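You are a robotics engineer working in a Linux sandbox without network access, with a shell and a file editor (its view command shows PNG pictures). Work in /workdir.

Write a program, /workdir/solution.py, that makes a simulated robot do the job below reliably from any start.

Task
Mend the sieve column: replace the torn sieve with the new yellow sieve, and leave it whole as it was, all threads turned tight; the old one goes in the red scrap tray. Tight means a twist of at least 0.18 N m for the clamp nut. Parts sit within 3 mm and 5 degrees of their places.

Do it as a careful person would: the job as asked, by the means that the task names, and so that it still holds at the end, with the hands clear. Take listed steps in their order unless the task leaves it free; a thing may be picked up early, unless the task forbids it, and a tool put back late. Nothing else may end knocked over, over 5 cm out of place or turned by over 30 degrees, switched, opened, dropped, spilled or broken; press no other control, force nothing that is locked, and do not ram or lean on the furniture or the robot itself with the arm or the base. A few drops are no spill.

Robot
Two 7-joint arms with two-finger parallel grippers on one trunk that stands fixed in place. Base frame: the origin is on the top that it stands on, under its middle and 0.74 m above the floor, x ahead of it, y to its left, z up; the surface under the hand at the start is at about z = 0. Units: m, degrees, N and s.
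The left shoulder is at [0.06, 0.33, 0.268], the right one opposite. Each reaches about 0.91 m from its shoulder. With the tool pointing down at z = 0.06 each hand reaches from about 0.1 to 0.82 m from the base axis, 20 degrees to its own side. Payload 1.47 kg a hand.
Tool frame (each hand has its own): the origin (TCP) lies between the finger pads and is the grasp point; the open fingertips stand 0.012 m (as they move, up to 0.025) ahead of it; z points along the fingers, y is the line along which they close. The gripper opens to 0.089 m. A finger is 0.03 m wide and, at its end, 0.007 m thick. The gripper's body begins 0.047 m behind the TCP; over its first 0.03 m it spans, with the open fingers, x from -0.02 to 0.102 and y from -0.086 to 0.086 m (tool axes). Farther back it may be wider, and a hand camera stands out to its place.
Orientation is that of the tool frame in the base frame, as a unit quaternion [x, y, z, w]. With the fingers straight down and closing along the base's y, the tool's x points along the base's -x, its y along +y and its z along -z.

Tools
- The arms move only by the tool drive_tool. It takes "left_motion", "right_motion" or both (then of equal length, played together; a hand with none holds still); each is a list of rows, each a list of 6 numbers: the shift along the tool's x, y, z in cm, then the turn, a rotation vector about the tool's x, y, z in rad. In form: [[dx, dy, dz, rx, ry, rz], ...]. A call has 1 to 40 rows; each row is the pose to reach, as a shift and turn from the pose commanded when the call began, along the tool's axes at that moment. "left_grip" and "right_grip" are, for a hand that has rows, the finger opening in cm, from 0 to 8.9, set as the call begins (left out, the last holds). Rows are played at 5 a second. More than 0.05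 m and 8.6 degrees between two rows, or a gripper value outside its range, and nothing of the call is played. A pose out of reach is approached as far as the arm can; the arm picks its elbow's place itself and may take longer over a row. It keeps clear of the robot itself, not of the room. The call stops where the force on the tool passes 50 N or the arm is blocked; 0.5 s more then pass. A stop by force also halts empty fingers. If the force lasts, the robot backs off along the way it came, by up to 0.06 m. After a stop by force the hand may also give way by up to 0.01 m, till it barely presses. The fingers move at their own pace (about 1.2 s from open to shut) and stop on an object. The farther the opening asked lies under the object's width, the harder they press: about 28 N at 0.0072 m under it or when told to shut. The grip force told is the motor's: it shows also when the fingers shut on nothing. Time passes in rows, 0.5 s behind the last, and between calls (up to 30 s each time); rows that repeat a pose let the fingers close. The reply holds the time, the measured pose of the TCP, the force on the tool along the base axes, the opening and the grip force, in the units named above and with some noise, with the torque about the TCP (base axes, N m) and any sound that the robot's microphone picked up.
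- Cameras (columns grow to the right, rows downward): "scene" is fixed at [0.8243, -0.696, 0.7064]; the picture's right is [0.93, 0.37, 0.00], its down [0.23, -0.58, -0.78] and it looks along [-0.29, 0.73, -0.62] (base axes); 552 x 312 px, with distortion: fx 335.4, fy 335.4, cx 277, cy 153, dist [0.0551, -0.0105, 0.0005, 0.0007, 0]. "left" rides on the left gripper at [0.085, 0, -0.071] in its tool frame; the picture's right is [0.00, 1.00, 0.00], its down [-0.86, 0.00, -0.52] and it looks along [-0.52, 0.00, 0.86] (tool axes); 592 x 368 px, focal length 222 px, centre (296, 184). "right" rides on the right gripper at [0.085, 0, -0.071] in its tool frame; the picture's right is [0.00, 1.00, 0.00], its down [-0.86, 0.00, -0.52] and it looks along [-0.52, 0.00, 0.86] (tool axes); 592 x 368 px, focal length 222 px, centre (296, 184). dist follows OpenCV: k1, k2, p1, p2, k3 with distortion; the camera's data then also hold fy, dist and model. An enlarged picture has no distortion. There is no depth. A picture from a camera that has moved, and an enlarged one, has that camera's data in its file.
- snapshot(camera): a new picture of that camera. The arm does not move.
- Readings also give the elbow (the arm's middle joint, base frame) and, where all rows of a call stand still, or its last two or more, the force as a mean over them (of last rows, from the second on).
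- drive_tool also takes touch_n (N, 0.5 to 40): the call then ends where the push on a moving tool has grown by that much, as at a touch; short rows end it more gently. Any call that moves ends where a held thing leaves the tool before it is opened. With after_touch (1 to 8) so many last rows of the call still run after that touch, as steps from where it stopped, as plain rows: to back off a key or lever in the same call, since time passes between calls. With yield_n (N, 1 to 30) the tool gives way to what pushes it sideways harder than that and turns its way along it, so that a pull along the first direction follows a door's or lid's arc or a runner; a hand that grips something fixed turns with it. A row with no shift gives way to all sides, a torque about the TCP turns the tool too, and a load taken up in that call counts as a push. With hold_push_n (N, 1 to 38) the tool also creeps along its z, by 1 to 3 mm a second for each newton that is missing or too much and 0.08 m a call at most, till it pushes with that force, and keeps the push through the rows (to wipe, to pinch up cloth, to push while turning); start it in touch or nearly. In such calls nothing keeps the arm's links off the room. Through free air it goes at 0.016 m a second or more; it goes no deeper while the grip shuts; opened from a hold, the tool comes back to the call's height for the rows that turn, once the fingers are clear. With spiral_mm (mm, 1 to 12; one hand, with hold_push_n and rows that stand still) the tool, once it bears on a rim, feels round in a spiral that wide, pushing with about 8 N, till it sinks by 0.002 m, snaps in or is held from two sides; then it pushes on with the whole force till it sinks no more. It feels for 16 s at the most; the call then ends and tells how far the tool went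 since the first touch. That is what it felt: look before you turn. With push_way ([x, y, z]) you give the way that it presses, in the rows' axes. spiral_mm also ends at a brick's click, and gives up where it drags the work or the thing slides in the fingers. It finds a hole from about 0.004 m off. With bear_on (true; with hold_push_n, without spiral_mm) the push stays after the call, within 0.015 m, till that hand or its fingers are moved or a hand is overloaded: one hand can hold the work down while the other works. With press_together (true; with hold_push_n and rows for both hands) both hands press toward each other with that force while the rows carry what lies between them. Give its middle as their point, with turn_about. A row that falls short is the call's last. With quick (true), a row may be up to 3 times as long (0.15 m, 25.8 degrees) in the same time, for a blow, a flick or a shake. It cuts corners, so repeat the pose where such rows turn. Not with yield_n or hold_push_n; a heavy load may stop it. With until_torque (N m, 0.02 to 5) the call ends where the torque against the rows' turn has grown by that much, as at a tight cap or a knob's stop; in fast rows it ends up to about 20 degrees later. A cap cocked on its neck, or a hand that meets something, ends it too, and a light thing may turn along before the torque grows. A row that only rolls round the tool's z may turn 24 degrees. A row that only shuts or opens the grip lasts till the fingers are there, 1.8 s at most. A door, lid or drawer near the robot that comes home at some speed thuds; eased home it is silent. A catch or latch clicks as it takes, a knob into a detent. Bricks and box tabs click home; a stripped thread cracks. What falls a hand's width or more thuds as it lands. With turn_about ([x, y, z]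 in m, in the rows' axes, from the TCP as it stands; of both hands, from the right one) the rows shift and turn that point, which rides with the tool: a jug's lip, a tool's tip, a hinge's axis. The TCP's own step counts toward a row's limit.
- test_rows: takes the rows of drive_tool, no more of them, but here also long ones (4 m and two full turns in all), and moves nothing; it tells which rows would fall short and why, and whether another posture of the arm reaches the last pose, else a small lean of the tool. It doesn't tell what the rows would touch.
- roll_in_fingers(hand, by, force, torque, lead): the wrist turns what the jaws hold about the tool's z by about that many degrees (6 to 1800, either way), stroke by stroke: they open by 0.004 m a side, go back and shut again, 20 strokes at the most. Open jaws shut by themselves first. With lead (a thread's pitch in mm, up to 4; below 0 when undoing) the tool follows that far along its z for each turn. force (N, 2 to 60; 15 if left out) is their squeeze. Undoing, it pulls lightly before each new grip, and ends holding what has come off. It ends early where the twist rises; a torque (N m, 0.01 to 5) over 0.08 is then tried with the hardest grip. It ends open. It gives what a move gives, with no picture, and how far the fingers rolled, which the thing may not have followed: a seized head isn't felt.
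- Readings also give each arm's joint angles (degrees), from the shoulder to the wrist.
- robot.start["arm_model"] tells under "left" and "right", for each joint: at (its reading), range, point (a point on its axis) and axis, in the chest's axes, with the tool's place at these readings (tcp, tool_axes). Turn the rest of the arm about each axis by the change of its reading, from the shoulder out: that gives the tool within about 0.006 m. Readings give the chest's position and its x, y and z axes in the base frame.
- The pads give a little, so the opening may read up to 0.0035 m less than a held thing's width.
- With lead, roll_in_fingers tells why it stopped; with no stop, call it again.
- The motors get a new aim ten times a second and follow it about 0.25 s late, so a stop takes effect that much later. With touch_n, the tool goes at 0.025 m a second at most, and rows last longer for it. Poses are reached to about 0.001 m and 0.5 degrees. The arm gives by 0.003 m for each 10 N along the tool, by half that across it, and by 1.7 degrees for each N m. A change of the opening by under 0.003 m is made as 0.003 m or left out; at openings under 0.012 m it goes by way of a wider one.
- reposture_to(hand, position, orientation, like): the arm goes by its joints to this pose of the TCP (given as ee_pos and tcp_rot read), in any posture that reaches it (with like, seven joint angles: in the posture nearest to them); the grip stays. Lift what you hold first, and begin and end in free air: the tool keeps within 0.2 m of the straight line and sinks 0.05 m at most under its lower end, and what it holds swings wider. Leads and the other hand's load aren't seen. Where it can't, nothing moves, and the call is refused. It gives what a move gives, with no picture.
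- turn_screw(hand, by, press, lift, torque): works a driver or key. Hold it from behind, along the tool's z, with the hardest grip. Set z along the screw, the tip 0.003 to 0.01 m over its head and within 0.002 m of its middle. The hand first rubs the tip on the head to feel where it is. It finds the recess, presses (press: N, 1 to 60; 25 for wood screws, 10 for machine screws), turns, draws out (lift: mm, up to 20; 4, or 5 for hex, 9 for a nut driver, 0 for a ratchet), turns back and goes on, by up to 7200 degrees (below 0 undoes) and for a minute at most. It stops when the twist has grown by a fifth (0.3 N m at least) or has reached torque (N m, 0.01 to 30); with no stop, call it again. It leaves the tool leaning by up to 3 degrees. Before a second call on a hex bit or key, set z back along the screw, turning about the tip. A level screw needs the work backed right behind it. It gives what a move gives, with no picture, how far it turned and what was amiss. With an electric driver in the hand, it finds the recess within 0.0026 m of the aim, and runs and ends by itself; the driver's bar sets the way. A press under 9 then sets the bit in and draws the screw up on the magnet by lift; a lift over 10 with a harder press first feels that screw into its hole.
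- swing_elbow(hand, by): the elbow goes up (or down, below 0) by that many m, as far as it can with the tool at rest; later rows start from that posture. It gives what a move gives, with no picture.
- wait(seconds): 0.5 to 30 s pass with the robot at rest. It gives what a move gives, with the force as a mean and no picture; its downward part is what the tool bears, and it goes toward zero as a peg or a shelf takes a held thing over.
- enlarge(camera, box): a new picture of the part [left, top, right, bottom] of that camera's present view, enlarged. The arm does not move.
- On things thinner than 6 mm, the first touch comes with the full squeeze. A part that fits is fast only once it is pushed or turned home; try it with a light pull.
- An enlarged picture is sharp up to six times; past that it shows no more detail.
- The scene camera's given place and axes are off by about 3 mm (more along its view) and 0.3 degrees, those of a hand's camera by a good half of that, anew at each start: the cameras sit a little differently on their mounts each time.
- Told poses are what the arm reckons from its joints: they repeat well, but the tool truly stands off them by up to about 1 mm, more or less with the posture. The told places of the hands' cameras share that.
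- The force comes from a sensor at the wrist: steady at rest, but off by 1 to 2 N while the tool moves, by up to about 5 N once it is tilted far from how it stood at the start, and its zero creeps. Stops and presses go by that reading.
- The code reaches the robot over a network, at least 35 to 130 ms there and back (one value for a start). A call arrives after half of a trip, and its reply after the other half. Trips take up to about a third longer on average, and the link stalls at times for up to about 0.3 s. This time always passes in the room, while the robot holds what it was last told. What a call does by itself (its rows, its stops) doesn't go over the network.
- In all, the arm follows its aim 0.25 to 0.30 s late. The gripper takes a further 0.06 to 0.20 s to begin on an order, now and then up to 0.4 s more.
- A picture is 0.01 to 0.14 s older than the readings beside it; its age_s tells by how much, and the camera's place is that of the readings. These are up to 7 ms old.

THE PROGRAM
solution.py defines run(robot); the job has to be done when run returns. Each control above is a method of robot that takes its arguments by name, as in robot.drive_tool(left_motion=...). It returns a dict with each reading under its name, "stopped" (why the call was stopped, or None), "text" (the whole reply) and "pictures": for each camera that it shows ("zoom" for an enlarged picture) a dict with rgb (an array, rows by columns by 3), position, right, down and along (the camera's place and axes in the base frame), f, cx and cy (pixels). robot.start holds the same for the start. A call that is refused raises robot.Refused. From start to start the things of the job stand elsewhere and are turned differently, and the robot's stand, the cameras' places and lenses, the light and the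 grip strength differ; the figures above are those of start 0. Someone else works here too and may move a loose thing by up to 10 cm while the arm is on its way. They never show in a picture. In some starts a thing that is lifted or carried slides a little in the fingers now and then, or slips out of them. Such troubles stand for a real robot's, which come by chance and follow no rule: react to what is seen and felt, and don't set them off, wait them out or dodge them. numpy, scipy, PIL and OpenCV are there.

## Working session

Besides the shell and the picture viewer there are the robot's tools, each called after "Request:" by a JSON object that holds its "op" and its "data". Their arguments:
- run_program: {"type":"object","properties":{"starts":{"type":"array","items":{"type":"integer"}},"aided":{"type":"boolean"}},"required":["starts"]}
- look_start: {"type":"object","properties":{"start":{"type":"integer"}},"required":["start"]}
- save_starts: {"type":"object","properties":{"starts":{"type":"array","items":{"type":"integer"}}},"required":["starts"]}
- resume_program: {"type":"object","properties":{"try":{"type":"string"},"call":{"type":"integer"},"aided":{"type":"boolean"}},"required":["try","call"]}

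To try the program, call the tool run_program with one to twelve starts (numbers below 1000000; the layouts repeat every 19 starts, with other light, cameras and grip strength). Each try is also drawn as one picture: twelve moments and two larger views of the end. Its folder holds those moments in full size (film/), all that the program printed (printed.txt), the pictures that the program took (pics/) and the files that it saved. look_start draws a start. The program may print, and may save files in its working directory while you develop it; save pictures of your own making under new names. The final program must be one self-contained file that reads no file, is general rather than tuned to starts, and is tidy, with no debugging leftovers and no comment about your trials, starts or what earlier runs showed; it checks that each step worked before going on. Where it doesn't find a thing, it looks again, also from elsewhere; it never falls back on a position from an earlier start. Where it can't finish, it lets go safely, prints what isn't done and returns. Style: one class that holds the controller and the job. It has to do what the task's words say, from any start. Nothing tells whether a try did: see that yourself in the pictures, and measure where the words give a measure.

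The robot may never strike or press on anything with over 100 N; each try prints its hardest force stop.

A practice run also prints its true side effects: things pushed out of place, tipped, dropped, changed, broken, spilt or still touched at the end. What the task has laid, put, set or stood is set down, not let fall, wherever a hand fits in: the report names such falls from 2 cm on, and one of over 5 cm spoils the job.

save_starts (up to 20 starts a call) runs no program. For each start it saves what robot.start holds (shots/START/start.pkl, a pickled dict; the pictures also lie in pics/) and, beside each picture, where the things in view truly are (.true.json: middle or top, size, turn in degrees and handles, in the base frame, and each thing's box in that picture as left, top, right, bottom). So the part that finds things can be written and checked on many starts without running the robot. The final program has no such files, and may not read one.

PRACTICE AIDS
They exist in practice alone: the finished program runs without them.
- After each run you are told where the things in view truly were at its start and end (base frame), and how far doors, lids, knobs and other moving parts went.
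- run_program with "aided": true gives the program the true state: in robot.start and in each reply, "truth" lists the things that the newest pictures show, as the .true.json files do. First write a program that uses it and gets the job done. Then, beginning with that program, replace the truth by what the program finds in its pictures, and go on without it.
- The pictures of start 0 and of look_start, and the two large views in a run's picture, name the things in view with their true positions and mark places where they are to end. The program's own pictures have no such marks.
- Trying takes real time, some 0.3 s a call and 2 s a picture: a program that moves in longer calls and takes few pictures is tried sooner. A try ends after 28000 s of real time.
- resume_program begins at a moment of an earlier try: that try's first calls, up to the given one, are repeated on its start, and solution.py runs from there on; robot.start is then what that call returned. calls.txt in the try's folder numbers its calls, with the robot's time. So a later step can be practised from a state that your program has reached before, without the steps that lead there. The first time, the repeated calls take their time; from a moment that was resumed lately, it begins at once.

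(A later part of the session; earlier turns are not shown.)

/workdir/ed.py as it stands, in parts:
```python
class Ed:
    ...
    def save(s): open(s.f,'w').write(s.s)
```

```bash
cd /workdir; for s in 20 23 22 28; do echo "=== $s"; grep -E '!!|INDUCED|HEARD|STOP|search' runs/022_start$s/log.txt | grep -v 'torque grew' | cut -c1-200 | head -32; done; cat e_drop.py; cat build.py; cat p9.py
```

```text
=== 20
 169 p64   321.4     INDUCED DROP clamp bar <0.5373 0.0284 0.2155 y159.2 t0.2>
 170 p64   321.4     HEARD : thud
 170 p64   322.7     !! travel the clamp bar slipped out of the fingers
 172 p64   327.3   search left clamp bar
 250 p96   582.1     !! travel there is no clear way for the hand
 252 p96   586.4   search right clamp bar
 331 p135  722.9     INDUCED DROP torn sieve <0.5306 0.0733 0.1394 y134.9 t0.3>
 332 p135  724.2     !! travel the torn sieve slipped out of the fingers
 337 p137  731.3   search right torn sieve
 351 p144  763.8     !! plan_turn the hand has no room to take the torn sieve
 358 p147  780.8     !! plan_turn the hand has no room to take the torn sieve
 365 p150  792.7     !! plan_turn the hand has no room to take the torn sieve
 372 p153  804.8     !! plan_turn the hand has no room to take the torn sieve
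 379 p156  816.5     !! plan_turn the hand has no room to take the torn sieve
 386 p159  828.6     !! plan_turn the hand has no room to take the torn sieve
 393 p162  840.5     !! plan_turn the hand has no room to take the torn sieve
 400 p165  852.4     !! plan_turn the hand has no room to take the torn sieve
 407 p168  864.3     !! plan_turn the hand has no room to take the torn sieve
 414 p171  876.1     !! plan_turn the hand has no room to take the torn sieve
 421 p174  887.6     !! plan_turn the hand has no room to take the torn sieve
 428 p177  899.8     !! plan_turn the hand has no room to take the torn sieve
=== 23
 174 p68   334.8     INDUCED DROP clamp bar <0.5919 -0.0221 0.2155 y143.8 t0.1>
 175 p68   334.8     HEARD : thud
 175 p68   336.2     !! travel the clamp bar slipped out of the fingers
 177 p68   340.9   search right clamp bar
 250 p101  468.3     INDUCED DROP torn sieve <0.5167 -0.1282 0.1387 y107.6 t0.2>
 251 p101  470.1     !! travel the torn sieve slipped out of the fingers
 256 p103  477.6   search right torn sieve
 280 p115  526.5     INDUCED DROP torn sieve <0.5195 -0.1761 0.1997 y103.3 t0.6>
 281 p115  527.8     !! travel the torn sieve slipped out of the fingers
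 286 p117  534.7   search right torn sieve
 305 p125  578.3     !! take the fingers met something at the torn sieve
 313 p128  588.2     !! plan_turn the hand has no room to take the torn sieve
 320 p131  598.1     !! plan_turn the hand has no room to take the torn sieve
 327 p134  607.6     !! plan_turn the hand has no room to take the torn sieve
 334 p137  617.6     !! plan_turn the hand has no room to take the torn sieve
 341 p140  627.0     !! plan_turn the hand has no room to take the torn sieve
 348 p143  636.6     !! plan_turn the hand has no room to take the torn sieve
 355 p146  646.3     !! plan_turn the hand has no room to take the torn sieve
 362 p149  655.7     !! plan_turn the hand has no room to take the torn sieve
 369 p152  665.3     !! plan_turn the hand has no room to take the torn sieve
 376 p155  674.6     !! plan_turn the hand has no room to take the torn sieve
=== 22
 193 p74   357.4     INDUCED DROP sieve cover <0.4879 0.1501 0.1959 y147.4 t0.1>
 194 p74   358.8     !! travel the sieve cover slipped out of the fingers
 196 p74   363.2   search left sieve cover
 220 p86   423.7     INDUCED DROP sieve cover <0.5098 0.0825 0.1961 y143.0 t0.2>
 221 p86   423.7     HEARD : thud
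 221 p86   425.1     !! travel the sieve cover slipped out of the fingers
 223 p86   429.7   search left sieve cover
 251 p99   498.3     INDUCED DROP red sieve <0.4877 0.1494 0.1466 y147.8 t0.5>
 252 p99   499.7     !! travel the red sieve slipped out of the fingers
 254 p99   504.3   search left red sieve
 385 p162  699.6     !! take the fingers met something at the sieve cover
 395 p164  715.1     !! take the fingers met something at the sieve cover
 404 p166  729.9     !! take the fingers met something at the sieve cover
 440 p176  800.8      STOP stopped in row 9 (left hand): the arm was blocked (forearm on something outside); the commanded pose
 440 p176  803.1      !! lower stopped in row 9 (left hand): the arm was blocked (forearm on something outside); the commanded pose is now the measured
 642 p234 1167.0      STOP stopped in row 7 (left hand): the arm was blocked (upper arm on something outside); the commanded po
 642 p234 1169.2      !! travel stopped in row 7 (left hand): the arm was blocked (upper arm on something outside); the commanded pose is now the measur
 649 p236 1178.7   search left sieve cover
 788 p278 1447.2   search right sieve cover
=== 28
 218 p88   393.4     INDUCED DROP red sieve <0.4753 -0.0105 0.1404 y131.3 t0.4>
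 219 p88   394.8     !! travel the red sieve slipped out of the fingers
 221 p88   399.6   search right red sieve
 381 p163  628.3     INDUCED DROP clamp bar <0.5638 -0.0770 0.2129 y83.6 t0.1>
 382 p163  628.3     HEARD : thud
 382 p163  629.7     !! travel the clamp bar slipped out of the fingers
 384 p163  634.3   search right clamp bar
 401 p172  683.7     STOP stopped in row 14 (right hand): the force on the tool passed its limit at 94 N (the readings are fro
 401 p172  689.3     !! travel stopped in row 14 (right hand): the force on the tool passed its limit at 94 N (the readings are from after the stop); t
 408 p175  695.4     STOP stopped in row 7 (right hand): the force on the tool passed its limit at 79 N (the readings are from
 408 p175  697.7     !! travel stopped in row 7 (right hand): the force on the tool passed its limit at 79 N (the readings are from after the stop); th
 423 p181  711.6    !! take the fingers met something at the clamp bar
 436 p187  723.6    !! take the fingers met something at the clamp bar
 448 p193  735.2    !! take the fingers met something at the clamp bar
 460 p199  747.2    !! take the fingers met something at the clamp bar
 472 p205  759.2    !! take the fingers met something at the clamp bar
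 484 p211  771.4    !! take the fingers met something at the clamp bar
 496 p217  783.2    !! take the fingers met something at the clamp bar
 508 p223  794.7    !! take the fingers met something at the clamp bar
 520 p229  807.6    !! take the fingers met something at the clamp bar
 532 p235  819.3    !! take the fingers met something at the clamp bar


# ---- dev: induced drops in calm starts
_IDS = %s
def _main(job):
    pos = np.array(job.robot.start['pictures']['left']['position'])
    sid = min(_IDS, key=lambda s: norm(np.array(_IDS[s]) - pos))
    if norm(np.array(_IDS[sid]) - pos) > 1e-4: sid = None
    _L.job = job; _log('START', sid)
    if sid is not None:
        rng = np.random.default_rng(sid + _SEED); state = SimpleNamespace(left=None, n=0)
        take, drive = SieveJob.take, SieveJob.drive
        def take2(self, *a):
            take(self, *a)
            state.left = rng.uniform(0, .25) if rng.random() < _PDROP and state.n < _MAXD and self.load.kind != "nut" else None
        def drive2(self, path, grip=None, **o):
            if self.load and state.left is not None and not o:
                prev = self.aim
                for i, T in enumerate(path):
                    state.left -= norm((T - prev)[:3, 3]); prev = T
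                    if state.left < 0:
                        state.left = None; state.n += 1
                        drive(self, path[:i + 1], grip)
                        _log('INDUCED DROP', self.load.name, _s(self.load.T))
                        self.call('drive_tool', **self.rows([self.aim] * 3), **{self.hand + '_grip': 100 * self.opening() + .5})
                        self.lose_load()
            if not self.load: state.left = None
            return drive(self, path, grip, **o)
        SieveJob.take, SieveJob.drive = take2, drive2
    job.run()
import sys,json
# python build.py seed pdrop maxd ids...
ids={int(s):json.load(open(f'/workdir/runs/011_start{s}/pics/000_left.json'))['position'] for s in sys.argv[4:]}
t=open('p1.py').read()+open('p2.py').read()+open('p9.py').read()
if ids: t+=open('e_drop.py').read()%repr(ids)+f'_SEED, _PDROP, _MAXD = {sys.argv[1]}, {sys.argv[2]}, {sys.argv[3]}\n'
open('solution.py','w').write(t); print(ids)


# ---- dev wrapper (not part of the final program)
import time as _time, traceback as _tb, pickle as _pk
np.set_printoptions(precision=4, suppress=True, linewidth=200)
_L = SimpleNamespace(f=None, depth=0, n=0, job=None, truth=[], pics=0, t0=_time.time())
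def _log(*a):
    print('%4d p%-3d %6.1f %s' % (_L.n, _L.pics, _L.job.reading['time'] if _L.job else 0, ' ' * _L.depth), *a, file=_L.f, flush=True)
def _s(x):
    if isinstance(x, np.ndarray) and x.shape == (4, 4):
        return '<%.4f %.4f %.4f y%.1f t%.1f>' % (*x[:3, 3], tool_yaw(x) if x[2, 2] < -.3 else heading(x[:3, 0]), min(tilt(x), 180 - tilt(x)) if x[2, 2] < -.999 else tilt(x))
    if isinstance(x, SimpleNamespace): return getattr(x, 'name', 'ns')
    if isinstance(x, tuple): return '(' + ','.join(map(_s, x)) + ')'
    if isinstance(x, list): return 'list%d' % len(x)
    if isinstance(x, (float, np.floating)): return '%.4g' % x
    return str(x)[:60]
def _truth(name, T):
    c = [t for t in _L.truth if t['name'] == name.replace('clamp', 'sieve clamp') * (name == 'clamp') + name * (name != 'clamp') and 'centre' in t]
    if not c: return ''
    t = min(c, key=lambda t: norm(np.array(t['centre']) - T[:3, 3]))
    h = {'clamp': .091, 'clamp nut': .0105, 'clamp bar': .005, 'sieve cover': .0115}.get(name, .015)
    return 'TRUE d=%s yaw %s tilt %s' % (np.round((apply(T, h * UP) - t['centre']) * 1e3, 1), t['yaw'], t['tilt'])
def _wrap(name):
    f = getattr(SieveJob, name)
    def g(self, *a, **k):
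        _L.job = self; quiet = name in ('measure', 'measure_clamp', 'measure_hold', 'plan', 'lower', 'travel', 'recognise', 'suspects', 'plan_turn', 'can_follow')
        if not quiet: _log(name, self.hand, *map(_s, a))
        _L.depth += 1
        try: r = f(self, *a, **k)
        except RuntimeError as e:
            if not getattr(e, 'seen', 0): _log('!!', name, str(e)[:120]); e.seen = 1
            raise
        finally: _L.depth -= 1
        if name == 'measure': _log(name, a[0].name, r, _s(a[0].T), 'seated' * a[0].seated, _truth(a[0].name, a[0].T))
        elif name in ('measure_clamp', 'calibrate'): _log(name, _s(self.clamp.T), _truth('clamp', self.clamp.T), self.mounts[self.hand] * 1e3 if name == 'calibrate' else '')
        elif name == 'measure_hold': _log(name, r, self.hold[:3, 3] * 1e3, self.hold[:3, 2], _truth(self.load.name, self.load.T))
        elif name == 'lower': _log(name, _s(r), self.reading[self.hand + '_contact_force'], (self.tool() - a[0] @ inverse(self.hold))[:2, 3] * 1e3)
        elif name == 'travel': _log(name, _s(a[0]), (self.tool() - a[0])[:3, 3] * 1e3, 'q1237', np.round(self.joints()).astype(int)[[0, 1, 2, 6]], 'elb %.2f' % self.reading[self.hand + '_elbow'][2])
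        elif name == 'suspects':
            c = [t['centre'] for t in _L.truth if t['name'] == a[0].name and 'centre' in t]
            _log(name, len(r), [round(1e3 * min([norm(middle(a[0], T) - x) for x in c] + [9])) for T in r[:8]], np.round(c, 3).tolist())
        elif name == 'recognise': _log(name, _s(r), _truth(a[0].name, r[0]))
        elif r is not None: _log(name, '->', _s(r))
        return r
    setattr(SieveJob, name, g)
for _n in 'survey calibrate measure measure_clamp measure_hold read_label search plan take release set_down insert lower let_go spin tighten take_off scrap put_on screw_on travel turn confirm recognise suspects plan_turn can_follow set_aside'.split():
    if hasattr(SieveJob, _n): _wrap(_n)
_fit = fit
def fit(views, shape, T, freedom, reach=.004, mount=None, pivot=None):
    r = _fit(views, shape, T, freedom, reach, mount, pivot)
    if reach > .001 and freedom[3] < .2 and freedom[4] < .15: _log('  fit q%.2f' % r[1], len(views), (r[0] - T)[:3, 3] * 1e3)
    return r
class _Proxy:
    def __init__(s, r):
        s.r = r; s.start = dict(r.start); s.Refused = r.Refused
        if len(s.start.get('pictures') or {}) < 3: s.start['pictures'] = {c: r.snapshot(camera=c)['pictures'][c] for c in ('scene', 'left', 'right')}
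    def __getattr__(s, name):
        def g(**k):
            r = getattr(s.r, name)(**k); _L.n += 1; _L.pics += name in ('snapshot', 'enlarge')
            if r.get('truth'):
                names = {t['name'] for t in r['truth']}
                _L.truth = r['truth'] + [t for t in _L.truth if t['name'] not in names]
            if name in ('swing_elbow', 'reposture_to'): _log(name.upper(), np.round(r[k['hand'] + '_joint angles']).astype(int))
            if name == 'test_rows': _log('TEST', r['text'][:300])
            elif name == 'roll_in_fingers': _log('ROLL', ' | '.join(l for l in r['text'].split('\n') if not l.startswith(('left_', 'right_', 'chest', 'time')))[:200])
            elif r.get('stopped') and "row's line" not in r['stopped']: _log('STOP', r['stopped'][:100])
            if 'heard' in r['text']: _log('HEARD', r['text'].split('heard')[1][:40].split('\n')[0])
            return r
        return g
def _main(job): job.run()
def run(robot):
    _L.f = open('log.txt', 'w'); job = SieveJob(_Proxy(robot))
    try: _main(job)
    except Exception:
        _log(_tb.format_exc()); print(_tb.format_exc()[-700:])
    m = np.dstack([job.table * 255, job.ground * 120, (job.tall_distance < 0) * 255]).astype(np.uint8)[::-1, ::-1]
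    cv2.imwrite('map_dev.png', m); _log('END real %.0f cpu %.0f' % (_time.time() - _L.t0, _time.process_time())); _L.f.close()
```

```bash
cd /workdir; sed -n '/INDUCED DROP clamp bar/,$p' runs/022_start28/log.txt | grep -v ' fit q' | cut -c1-200 | head -48; echo; sed -n '/ 385 p162/,$p' runs/022_start22/log.txt | grep -v ' fit q' | cut -c1-190 | head -5;  grep -n -B22 'forearm on something' runs/022_start22/log.txt | grep -v ' fit q' | cut -c1-190 | head -30
```

```text
 381 p163  628.3     INDUCED DROP clamp bar <0.5638 -0.0770 0.2129 y83.6 t0.1>
 382 p163  628.3     HEARD : thud
 382 p163  629.7     !! travel the clamp bar slipped out of the fingers
 382 p163  629.7  let_go right
 384 p163  634.3  put_on right clamp bar
 384 p163  634.3   search right clamp bar
 388 p164  640.3    travel <0.5640 -0.0768 0.2700 y-33.3 t0.0> [-0.191   0.3629  0.1   ] q1237 [  20   18    8 -118] elb 0.53
 390 p165  644.4    travel <0.5640 -0.0768 0.2700 y-153.3 t0.0> [0.309  0.6629 0.2   ] q1237 [32 17 -7 -1] elb 0.53
 392 p166  648.3    travel <0.5640 -0.0768 0.2700 y86.7 t0.0> [0.109  0.4629 0.1   ] q1237 [ 42  18 -19 116] elb 0.53
 393 p167  648.3    suspects 37 [214, 214, 215, 215, 215, 215, 221, 230] [[0.564, -0.076, 0.217]]
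 393 p167  648.3    confirm right clamp bar <0.5787 -0.0853 -0.0016 y61.6 t0.3>
 394 p167  678.9     travel <0.5787 -0.0854 0.1334 y101.7 t0.0> [-0.5887  1.0533 -0.8124] q1237 [ 41  26 -18  98] elb 0.51
 395 p168  678.9     recognise (<0.5787 -0.0856 0.0005 y61.6 t0.2>,0.9044) TRUE d=[  14.7   -9.6 -211.5] yaw 83.0 tilt 0
 396 p168  683.7     travel <0.5787 -0.0856 0.1355 y-168.3 t0.0> [-0.5184  0.1309  0.271 ] q1237 [29 25 -5 12] elb 0.51
 397 p169  683.7     recognise (<0.5787 -0.0855 0.0004 y61.6 t0.2>,0.8129) TRUE d=[  14.6   -9.5 -211.6] yaw 83.0 tilt 0
 397 p169  683.7    confirm -> True
 400 p172  683.7   measure clamp bar True <0.5786 -0.0853 0.0002 y61.6 t0.0>  TRUE d=[  14.6   -9.3 -211.8] yaw 83.0 tilt 0
 400 p172  683.7   plan -> (<0.5786 -0.0853 0.0272 y-118.4 t0.0>,<0.4763 -0.0095 0.1590 y130.8 t0.0>)
 400 p172  683.7   take right clamp bar <0.5786 -0.0853 0.0272 y-118.4 t0.0> 0.0238
 401 p172  683.7     STOP stopped in row 14 (right hand): the force on the tool passed its limit at 94 N (the readings are fro
 401 p172  689.3     !! travel stopped in row 14 (right hand): the force on the tool passed its limit at 94 N (the readings are from after the stop); t
 401 p172  689.3  let_go right
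 403 p172  693.9  put_on right clamp bar
 404 p172  695.4   travel <0.5786 -0.0853 0.1902 y-118.8 t0.0> [-0.8106  0.7269  0.8765] q1237 [ 25  21   0 -36] elb 0.52
 407 p175  695.4   measure clamp bar True <0.5788 -0.0851 -0.0002 y61.6 t0.0>  TRUE d=[  14.8   -9.1 -212.2] yaw 83.0 tilt 0
 407 p175  695.4   plan -> (<0.5788 -0.0851 0.0268 y-118.4 t0.0>,<0.4763 -0.0095 0.1590 y130.8 t0.0>)
 407 p175  695.4   take right clamp bar <0.5788 -0.0851 0.0268 y-118.4 t0.0> 0.0238
 408 p175  695.4     STOP stopped in row 7 (right hand): the force on the tool passed its limit at 79 N (the readings are from
 408 p175  697.7     !! travel stopped in row 7 (right hand): the force on the tool passed its limit at 79 N (the readings are from after the stop); th
 408 p175  697.7  let_go right
 410 p175  702.1  put_on right clamp bar
 411 p175  703.8   travel <0.5788 -0.0851 0.1898 y-118.8 t0.0> [-0.2002  0.2106  0.5848] q1237 [ 24  21   1 -36] elb 0.52
 414 p178  703.8   measure clamp bar True <0.5786 -0.0853 -0.0003 y61.6 t0.0>  TRUE d=[  14.6   -9.3 -212.3] yaw 83.0 tilt 0
 414 p178  703.8   plan -> (<0.5786 -0.0853 0.0267 y-118.4 t0.0>,<0.4763 -0.0095 0.1590 y130.8 t0.0>)
 414 p178  703.8   take right clamp bar <0.5786 -0.0853 0.0267 y-118.4 t0.0> 0.0238
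 417 p178  708.4    travel <0.5786 -0.0853 0.0717 y-118.4 t0.0> [-0.3694  0.9244  1.1414] q1237 [ 24  30   2 -36] elb 0.49
 420 p181  708.4    measure clamp bar True <0.5786 -0.0853 -0.0001 y61.6 t0.0>  TRUE d=[  14.6   -9.3 -212.1] yaw 83.0 tilt 0
 423 p181  711.6    !! take the fingers met something at the clamp bar
 423 p181  711.6  let_go right
 425 p181  714.9  put_on right clamp bar
 428 p184  714.9   measure clamp bar True <0.5783 -0.0858 -0.0003 y61.6 t0.0>  TRUE d=[  14.3   -9.8 -212.3] yaw 83.0 tilt 0
 428 p184  714.9   plan -> (<0.5783 -0.0858 0.0267 y-118.4 t0.0>,<0.4763 -0.0095 0.1590 y130.8 t0.0>)
 428 p184  714.9   take right clamp bar <0.5783 -0.0858 0.0267 y-118.4 t0.0> 0.0238
 430 p184  718.5    travel <0.5783 -0.0858 0.0717 y-118.4 t0.0> [ 0.0489 -0.2416  0.5794] q1237 [ 23  30   3 -35] elb 0.49
 433 p187  718.5    measure clamp bar True <0.5785 -0.0858 -0.0001 y61.6 t0.0>  TRUE d=[  14.5   -9.8 -212.1] yaw 83.0 tilt 0
 436 p187  723.6    !! take the fingers met something at the clamp bar
 436 p187  723.6  let_go right
 438 p187  728.2  put_on right clamp bar

 385 p162  699.6     !! take the fingers met something at the sieve cover
 385 p162  699.6  let_go left
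 387 p162  703.8  put_on left sieve cover
 388 p163  703.8   measure sieve cover True <0.3248 -0.2207 0.0197 y149.9 t2.3>  TRUE d=[-0.9  1.  -3.8] yaw 50.0 tilt 180
 388 p163  703.8   turn left sieve cover list12 list5
454- 424 p171  772.0     recognise (<0.5570 -0.0357 0.0214 y-120.0 t143.2>,0.6781) TRUE d=[-0.4 -1.7  0.2] yaw 113.0 tilt 180
455- 425 p171  777.2     travel <0.5536 -0.0417 0.0922 y149.8 t0.0> [-0.8528 -0.327   0.2234] q1237 [21 38 20 15] elb 0.47
456- 426 p172  777.2     recognise (<0.5538 -0.0405 0.0215 y-29.9 t177.0>,0.7009) TRUE d=[ 0.4 -0.7 -1.9] yaw 113.0 tilt 180
457- 426 p172  777.2    confirm -> True
458- 426 p172  777.2  put_on -> False
459- 426 p172  777.2  put_on left sieve cover
461- 427 p173  777.2   measure sieve cover True <0.5543 -0.0408 0.0229 y-123.2 t175.7>  TRUE d=[ 1.1 -1.3 -0.6] yaw 113.0 tilt 180
462- 427 p173  777.2   turn left sieve cover list12 list5
463- 428 p173  777.2      TEST every row is in reach
464- 428 p173  777.2     can_follow -> True
465- 428 p173  777.2    plan_turn -> (<0.5529 -0.0399 0.0270 y148.6 t170.0>,<0.5399 -0.0330 0.0270 y120.0 t135.0>)
466- 428 p173  777.2    take left sieve cover <0.5529 -0.0399 0.0270 y148.6 t170.0> 0.0596
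467- 429 p173  782.8     travel <0.5596 -0.0440 0.0713 y148.6 t170.0> [-1.1624 -0.3066 -0.0224] q1237 [24 50 19 12] elb 0.42
469- 430 p174  782.8     measure sieve cover True <0.5538 -0.0405 0.0219 y148.7 t177.0>  TRUE d=[ 0.4 -0.7 -1.6] yaw 113.0 tilt 180
471- 436 p175  795.3     measure_hold True [ 1.7853 -0.1456  5.7525] [0.238  0.0013 0.9713] TRUE d=[-0.8  0.1 -2.4] yaw 113.0 tilt 180
472- 436 p175  795.3    set_down left <0.5399 -0.0330 0.0270 y120.0 t135.0>
473- 437 p175  797.7     travel <0.5375 -0.0291 0.0670 y119.8 t148.8> [-1.1485 -0.272   0.1332] q1237 [ -2  33  35 -21] elb 0.49
475- 438 p176  797.7     measure_hold True [ 0.1888 -0.2538  6.6723] [0.1955 0.0008 0.9807] TRUE d=[-0.7  0.8 -3.9] yaw 75.0 tilt 137
476: 440 p176  800.8      STOP stopped in row 9 (left hand): the arm was blocked (forearm on something outside); the commanded pose
477: 440 p176  803.1      !! lower stopped in row 9 (left hand): the arm was blocked (forearm on something outside); the commanded pose is now the measured
```

View /workdir/runs/022_start28/film.png

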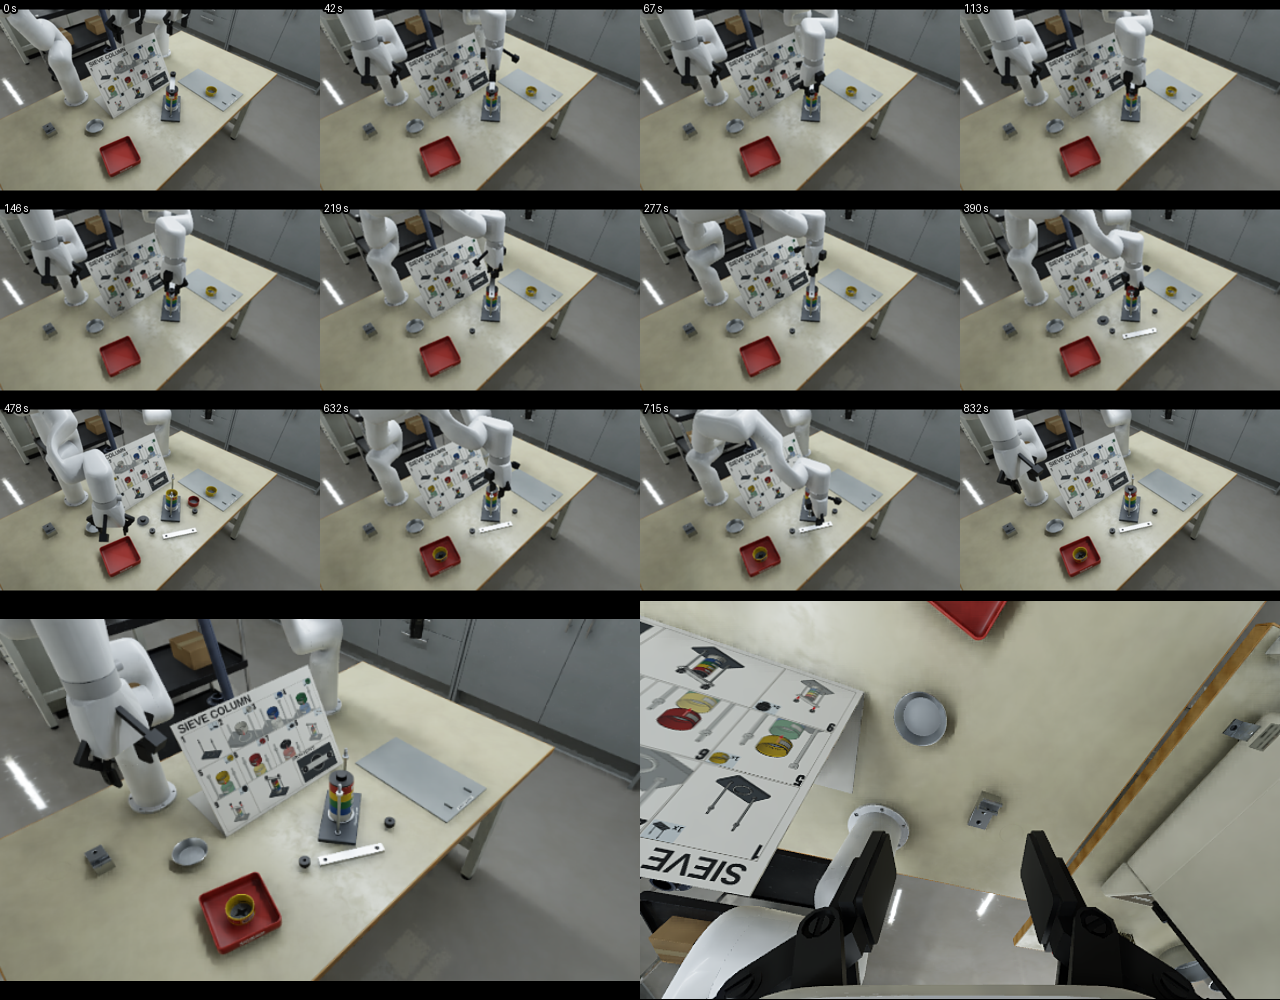

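```bash
cd /workdir; grep -E '^ *(39[6-9]|40[0-9]|41[5-9]|42[0-4])\b' runs/022_start28/calls.txt | cut -c1-260; ls runs/022_start28/pics | sed -n '168,186p' | tr '\n' ' '; cat runs/022_start28/printed.txt | head; grep measure_clamp runs/022_start28/log.txt | tail -2
```

```text
396 683.7 s drive_tool
397 683.8 s enlarge
398 685.6 s snapshot
399 685.6 s enlarge
400 685.7 s enlarge
401 689.3 s drive_tool
402 691.3 s drive_tool
403 693.9 s drive_tool
404 695.4 s drive_tool
405 695.4 s snapshot
406 695.5 s enlarge
407 695.5 s enlarge
408 697.7 s drive_tool
409 699.5 s drive_tool
415 706.4 s drive_tool
416 707.4 s drive_tool
417 708.4 s drive_tool
418 708.4 s snapshot
419 708.5 s enlarge
420 708.5 s enlarge
421 709.5 s drive_tool
422 710.8 s drive_tool
423 711.6 s drive_tool
424 713.4 s drive_tool
234_zoom.png 239_zoom.json 239_zoom.png 241_right.json 241_right.png 242_zoom.json 242_zoom.png 243_zoom.json 243_zoom.png 244_zoom.json 244_zoom.png 246_zoom.json 246_zoom.png 252_zoom.json 252_zoom.png 258_scene.json 258_scene.png 260_right.json 260_right.png Stopped: the fingers met something at the clamp bar. Not done: put on the clamp bar, screw on the clamp nut, screw on the clamp nut, check on the torn sieve
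 355 p150  598.5    measure_clamp <0.4762 -0.0097 0.0000 y130.8 t0.0> TRUE d=[ 0.2  0.3 -0. ] yaw 131.0 tilt 0 
 363 p153  606.0   measure_clamp <0.4763 -0.0095 0.0000 y130.8 t0.0> TRUE d=[ 0.3  0.5 -0. ] yaw 131.0 tilt 0 
```

```bash
cd /workdir; ls runs/022_start28/pics | grep png | grep -E '^(39|40|41|42)' | tr '\n' ' '; python - <<'E'
from PIL import Image
import glob
fs=[f for f in sorted(glob.glob('runs/022_start28/pics/*_right.png')) if 385<int(f.split('/')[-1][:3])<435]
print(fs)
im=Image.new('RGB',(592*2,368*((len(fs)+1)//2)))
for i,f in enumerate(fs): im.paste(Image.open(f),(592*(i%2),368*(i//2)))
im.save('v/a.png')
E
```

```text
390_zoom.png 392_zoom.png 393_left.png 394_zoom.png 395_zoom.png 402_left.png 403_zoom.png 404_zoom.png 405_zoom.png 408_right.png 409_zoom.png 410_zoom.png 412_right.png 413_zoom.png 414_zoom.png 419_right.png 420_zoom.png 421_zoom.png 428_scene.png ['runs/022_start28/pics/408_right.png', 'runs/022_start28/pics/412_right.png', 'runs/022_start28/pics/419_right.png', 'runs/022_start28/pics/431_right.png', 'runs/022_start28/pics/433_right.png']
```

View /workdir/v/a.png

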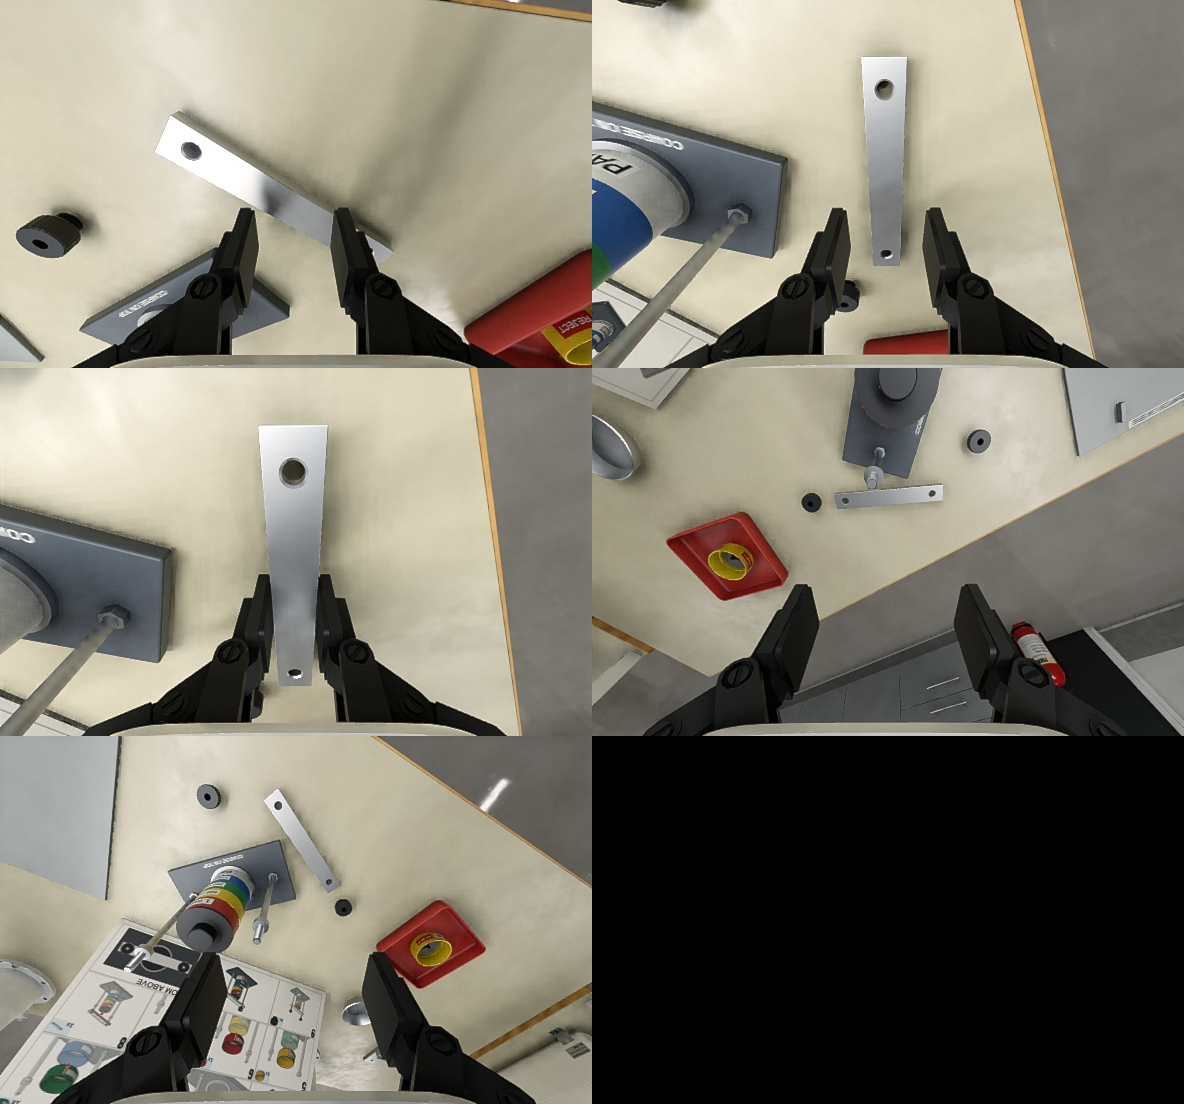

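```bash
cd /workdir; python - <<'E'
from PIL import Image
import glob,json
fs=[f for f in sorted(glob.glob('runs/022_start28/pics/*_right.png')) if 440<int(f.split('/')[-1][:3])<485][:6]
print(fs)
im=Image.new('RGB',(592*2,368*((len(fs)+1)//2)))
for i,f in enumerate(fs): im.paste(Image.open(f),(592*(i%2),368*(i//2)))
im.save('v/a.png')
E
grep -B14 'INDUCED DROP clamp bar' runs/022_start28/log.txt | grep -v 'fit q' | cut -c1-160
```

```text
['runs/022_start28/pics/441_right.png', 'runs/022_start28/pics/448_right.png', 'runs/022_start28/pics/455_right.png', 'runs/022_start28/pics/461_right.png', 'runs/022_start28/pics/470_right.png', 'runs/022_start28/pics/475_right.png']
 365 p154  609.9   travel <0.3300 0.4200 0.3400 y-141.6 t0.0> [-0.6  0.1 -0.8] q1237 [ 12 -41 -20  35] elb 0.52
 366 p154  614.4   travel <0.6170 -0.0994 0.0502 y-173.4 t0.0> [ 0.8266 -1.396  -0.2573] q1237 [ 34  39 -14   8] elb 0.47
 369 p157  614.4   measure clamp bar True <0.6169 -0.0990 -0.0002 y60.3 t0.0>  TRUE d=[-0.1  0.  -0.2] yaw 60.0 tilt 0
 369 p157  614.4   plan -> (<0.6169 -0.0990 0.0268 y-119.7 t0.0>,<0.4763 -0.0095 0.1590 y130.8 t0.0>)
 369 p157  614.4   take right clamp bar <0.6169 -0.0990 0.0268 y-119.7 t0.0> 0.0238
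 370 p157  617.0    travel <0.6169 -0.0990 0.0718 y-119.7 t0.0> [ 0.731  -0.7133  0.2616] q1237 [ 26  36  -4 -39] elb 0.47
 373 p160  617.0    measure clamp bar True <0.6168 -0.0995 -0.0001 y60.1 t0.0>  TRUE d=[-0.2 -0.5 -0.1] yaw 60.0 tilt 0
 380 p163  624.6    measure_hold True [ 0.7303 -0.1042 25.8665] [ 0.0002  0.002  -1.    ] TRUE d=[-0.2 -1.1 -0.6] yaw 60.0 tilt 0
 380 p163  624.6   insert right <0.4763 -0.0095 0.1590 y130.8 t0.0>
 381 p163  628.3     INDUCED DROP clamp bar <0.5638 -0.0770 0.2129 y83.6 t0.1>
```

View /workdir/v/a.png

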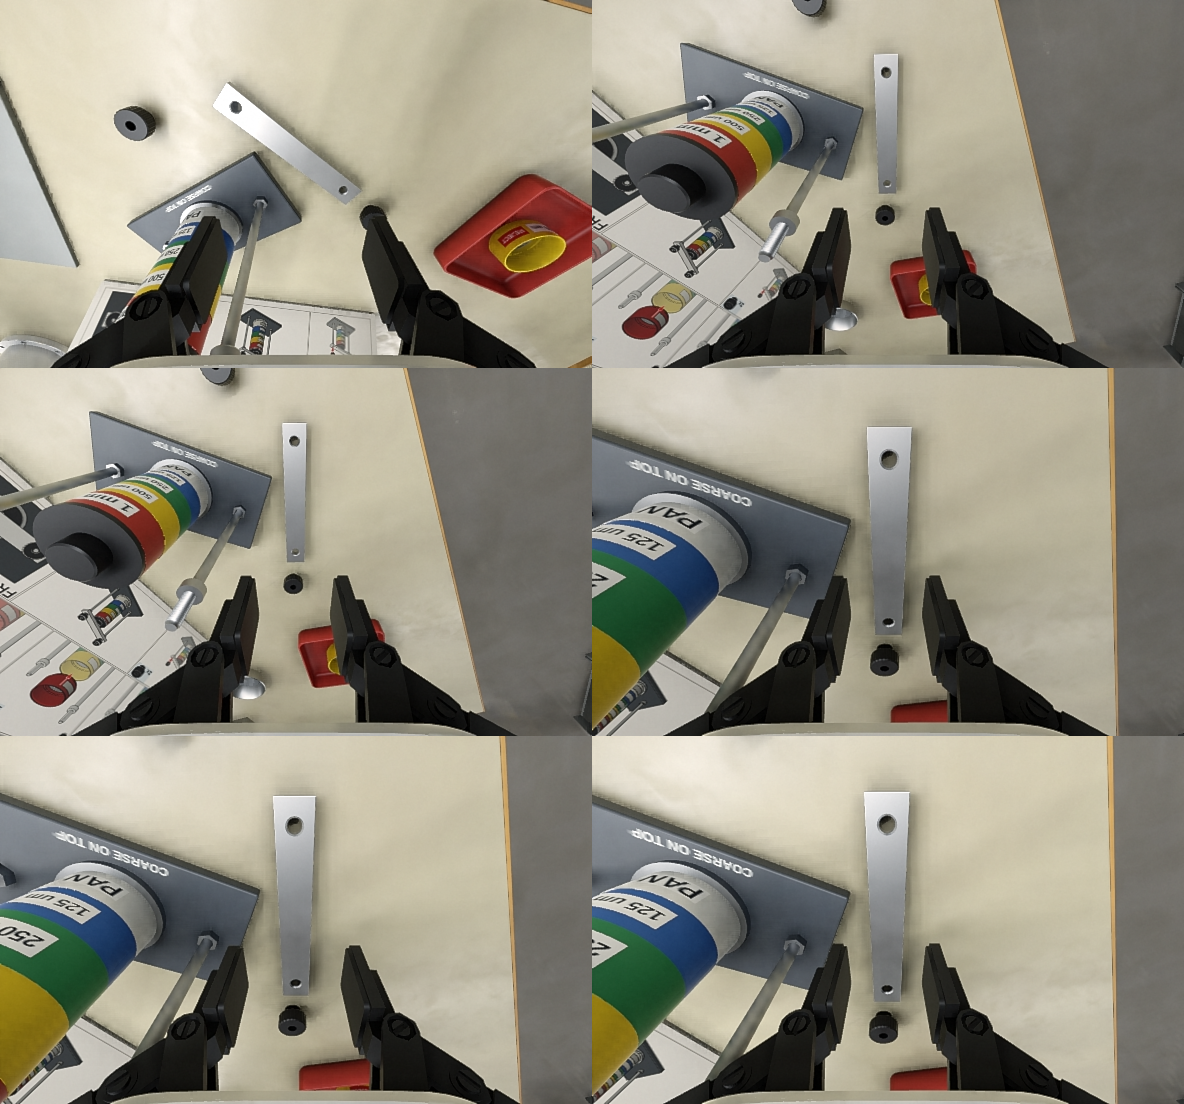

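```bash
cd /workdir; for s in 20 23; do sed -n '/INDUCED DROP torn/,$p' runs/022_start$s/log.txt | grep -E 'measure torn|plan_turn ->|TEST|take |measure_clamp' | cut -c1-200 | head -12; grep 'measure clamp bar' runs/022_start$s/log.txt | tail -1; done; python - <<'E'
from PIL import Image
import glob,json
im=Image.new('RGB',(592*2,368*2))
for k,s in enumerate((20,23)):
    f=sorted(glob.glob(f'runs/022_start{s}/pics/*_right.png'))[-1]; g=sorted(glob.glob(f'runs/022_start{s}/pics/*_zoom.png'))[-1]
    im.paste(Image.open(f),(0,368*k)); im.paste(Image.open(g).resize((592,368)),(592,368*k))
im.save('v/a.png')
E
```

```text
 351 p144  763.8   measure torn sieve True <0.4808 0.0191 0.0093 y136.2 t22.1>  TRUE d=[ 0.4 -0.4  0.2] yaw 131.0 tilt 22
 351 p144  763.8     !! plan_turn the hand has no room to take the torn sieve
 358 p147  780.8   measure torn sieve True <0.4807 0.0190 0.0093 y136.2 t22.1>  TRUE d=[ 0.3 -0.5  0.2] yaw 131.0 tilt 22
 358 p147  780.8     !! plan_turn the hand has no room to take the torn sieve
 365 p150  792.7   measure torn sieve True <0.4810 0.0191 0.0094 y136.2 t22.1>  TRUE d=[ 0.6 -0.4  0.3] yaw 131.0 tilt 22
 365 p150  792.7     !! plan_turn the hand has no room to take the torn sieve
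 372 p153  804.8   measure torn sieve True <0.4807 0.0188 0.0094 y136.2 t22.1>  TRUE d=[ 0.3 -0.8  0.3] yaw 131.0 tilt 22
 372 p153  804.8     !! plan_turn the hand has no room to take the torn sieve
 379 p156  816.5   measure torn sieve True <0.4808 0.0188 0.0093 y136.2 t22.1>  TRUE d=[ 0.4 -0.7  0.2] yaw 131.0 tilt 22
 379 p156  816.5     !! plan_turn the hand has no room to take the torn sieve
 386 p159  828.6   measure torn sieve True <0.4808 0.0188 0.0093 y136.2 t22.1>  TRUE d=[ 0.4 -0.7  0.2] yaw 131.0 tilt 22
 386 p159  828.6     !! plan_turn the hand has no room to take the torn sieve
 270 p105  639.8   measure clamp bar True <0.5378 0.0152 -0.0012 y157.7 t0.0>  TRUE d=[  0.8  -9.8 -14.2] yaw 161.0 tilt 17
 271 p112  508.9   measure_clamp <0.5170 -0.1293 0.0000 y107.6 t0.0> TRUE d=[0.  1.7 0. ] yaw 107.0 tilt 0 
 272 p113  508.9   measure torn sieve True <0.5167 -0.1300 0.0852 y107.6 t0.0> seated TRUE d=[ 0.7  1.  -0.8] yaw 108.0 tilt 0
 272 p113  508.9   take right torn sieve <0.5167 -0.1300 0.1147 y-117.4 t0.0> 0.06
 274 p114  516.5    measure torn sieve True <0.5167 -0.1300 0.0855 y107.6 t0.0> seated TRUE d=[ 0.7  1.  -0.5] yaw 108.0 tilt 0
 299 p124  564.8   measure torn sieve True <0.5352 -0.2680 0.0257 y-76.7 t176.9>  TRUE d=[ 0.4  1.3 -4.2] yaw -88.0 tilt 180
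 300 p124  564.8      TEST every row is in reach
 300 p124  564.8    plan_turn -> (<0.5357 -0.2715 0.0178 y103.9 t177.3>,<0.5321 -0.3874 0.0348 y97.3 t0.0>)
 300 p124  564.8    take right torn sieve <0.5357 -0.2715 0.0178 y103.9 t177.3> 0.06
 302 p125  573.4     measure torn sieve True <0.5306 -0.2627 0.0214 y103.8 t175.1>  TRUE d=[-3.8  7.5 -8.6] yaw -88.0 tilt 180
 305 p125  578.3     !! take the fingers met something at the torn sieve
 313 p128  588.2   measure torn sieve True <0.5326 -0.2632 0.0167 y104.0 t168.6>  TRUE d=[ -3.4   8.1 -13. ] yaw -88.0 tilt 180
 313 p128  588.2     !! plan_turn the hand has no room to take the torn sieve
 194 p77   390.5   measure clamp bar True <0.5686 -0.0520 0.0105 y167.3 t6.3>  TRUE d=[ 0.2  1.9 -0.5] yaw 167.0 tilt 8
```

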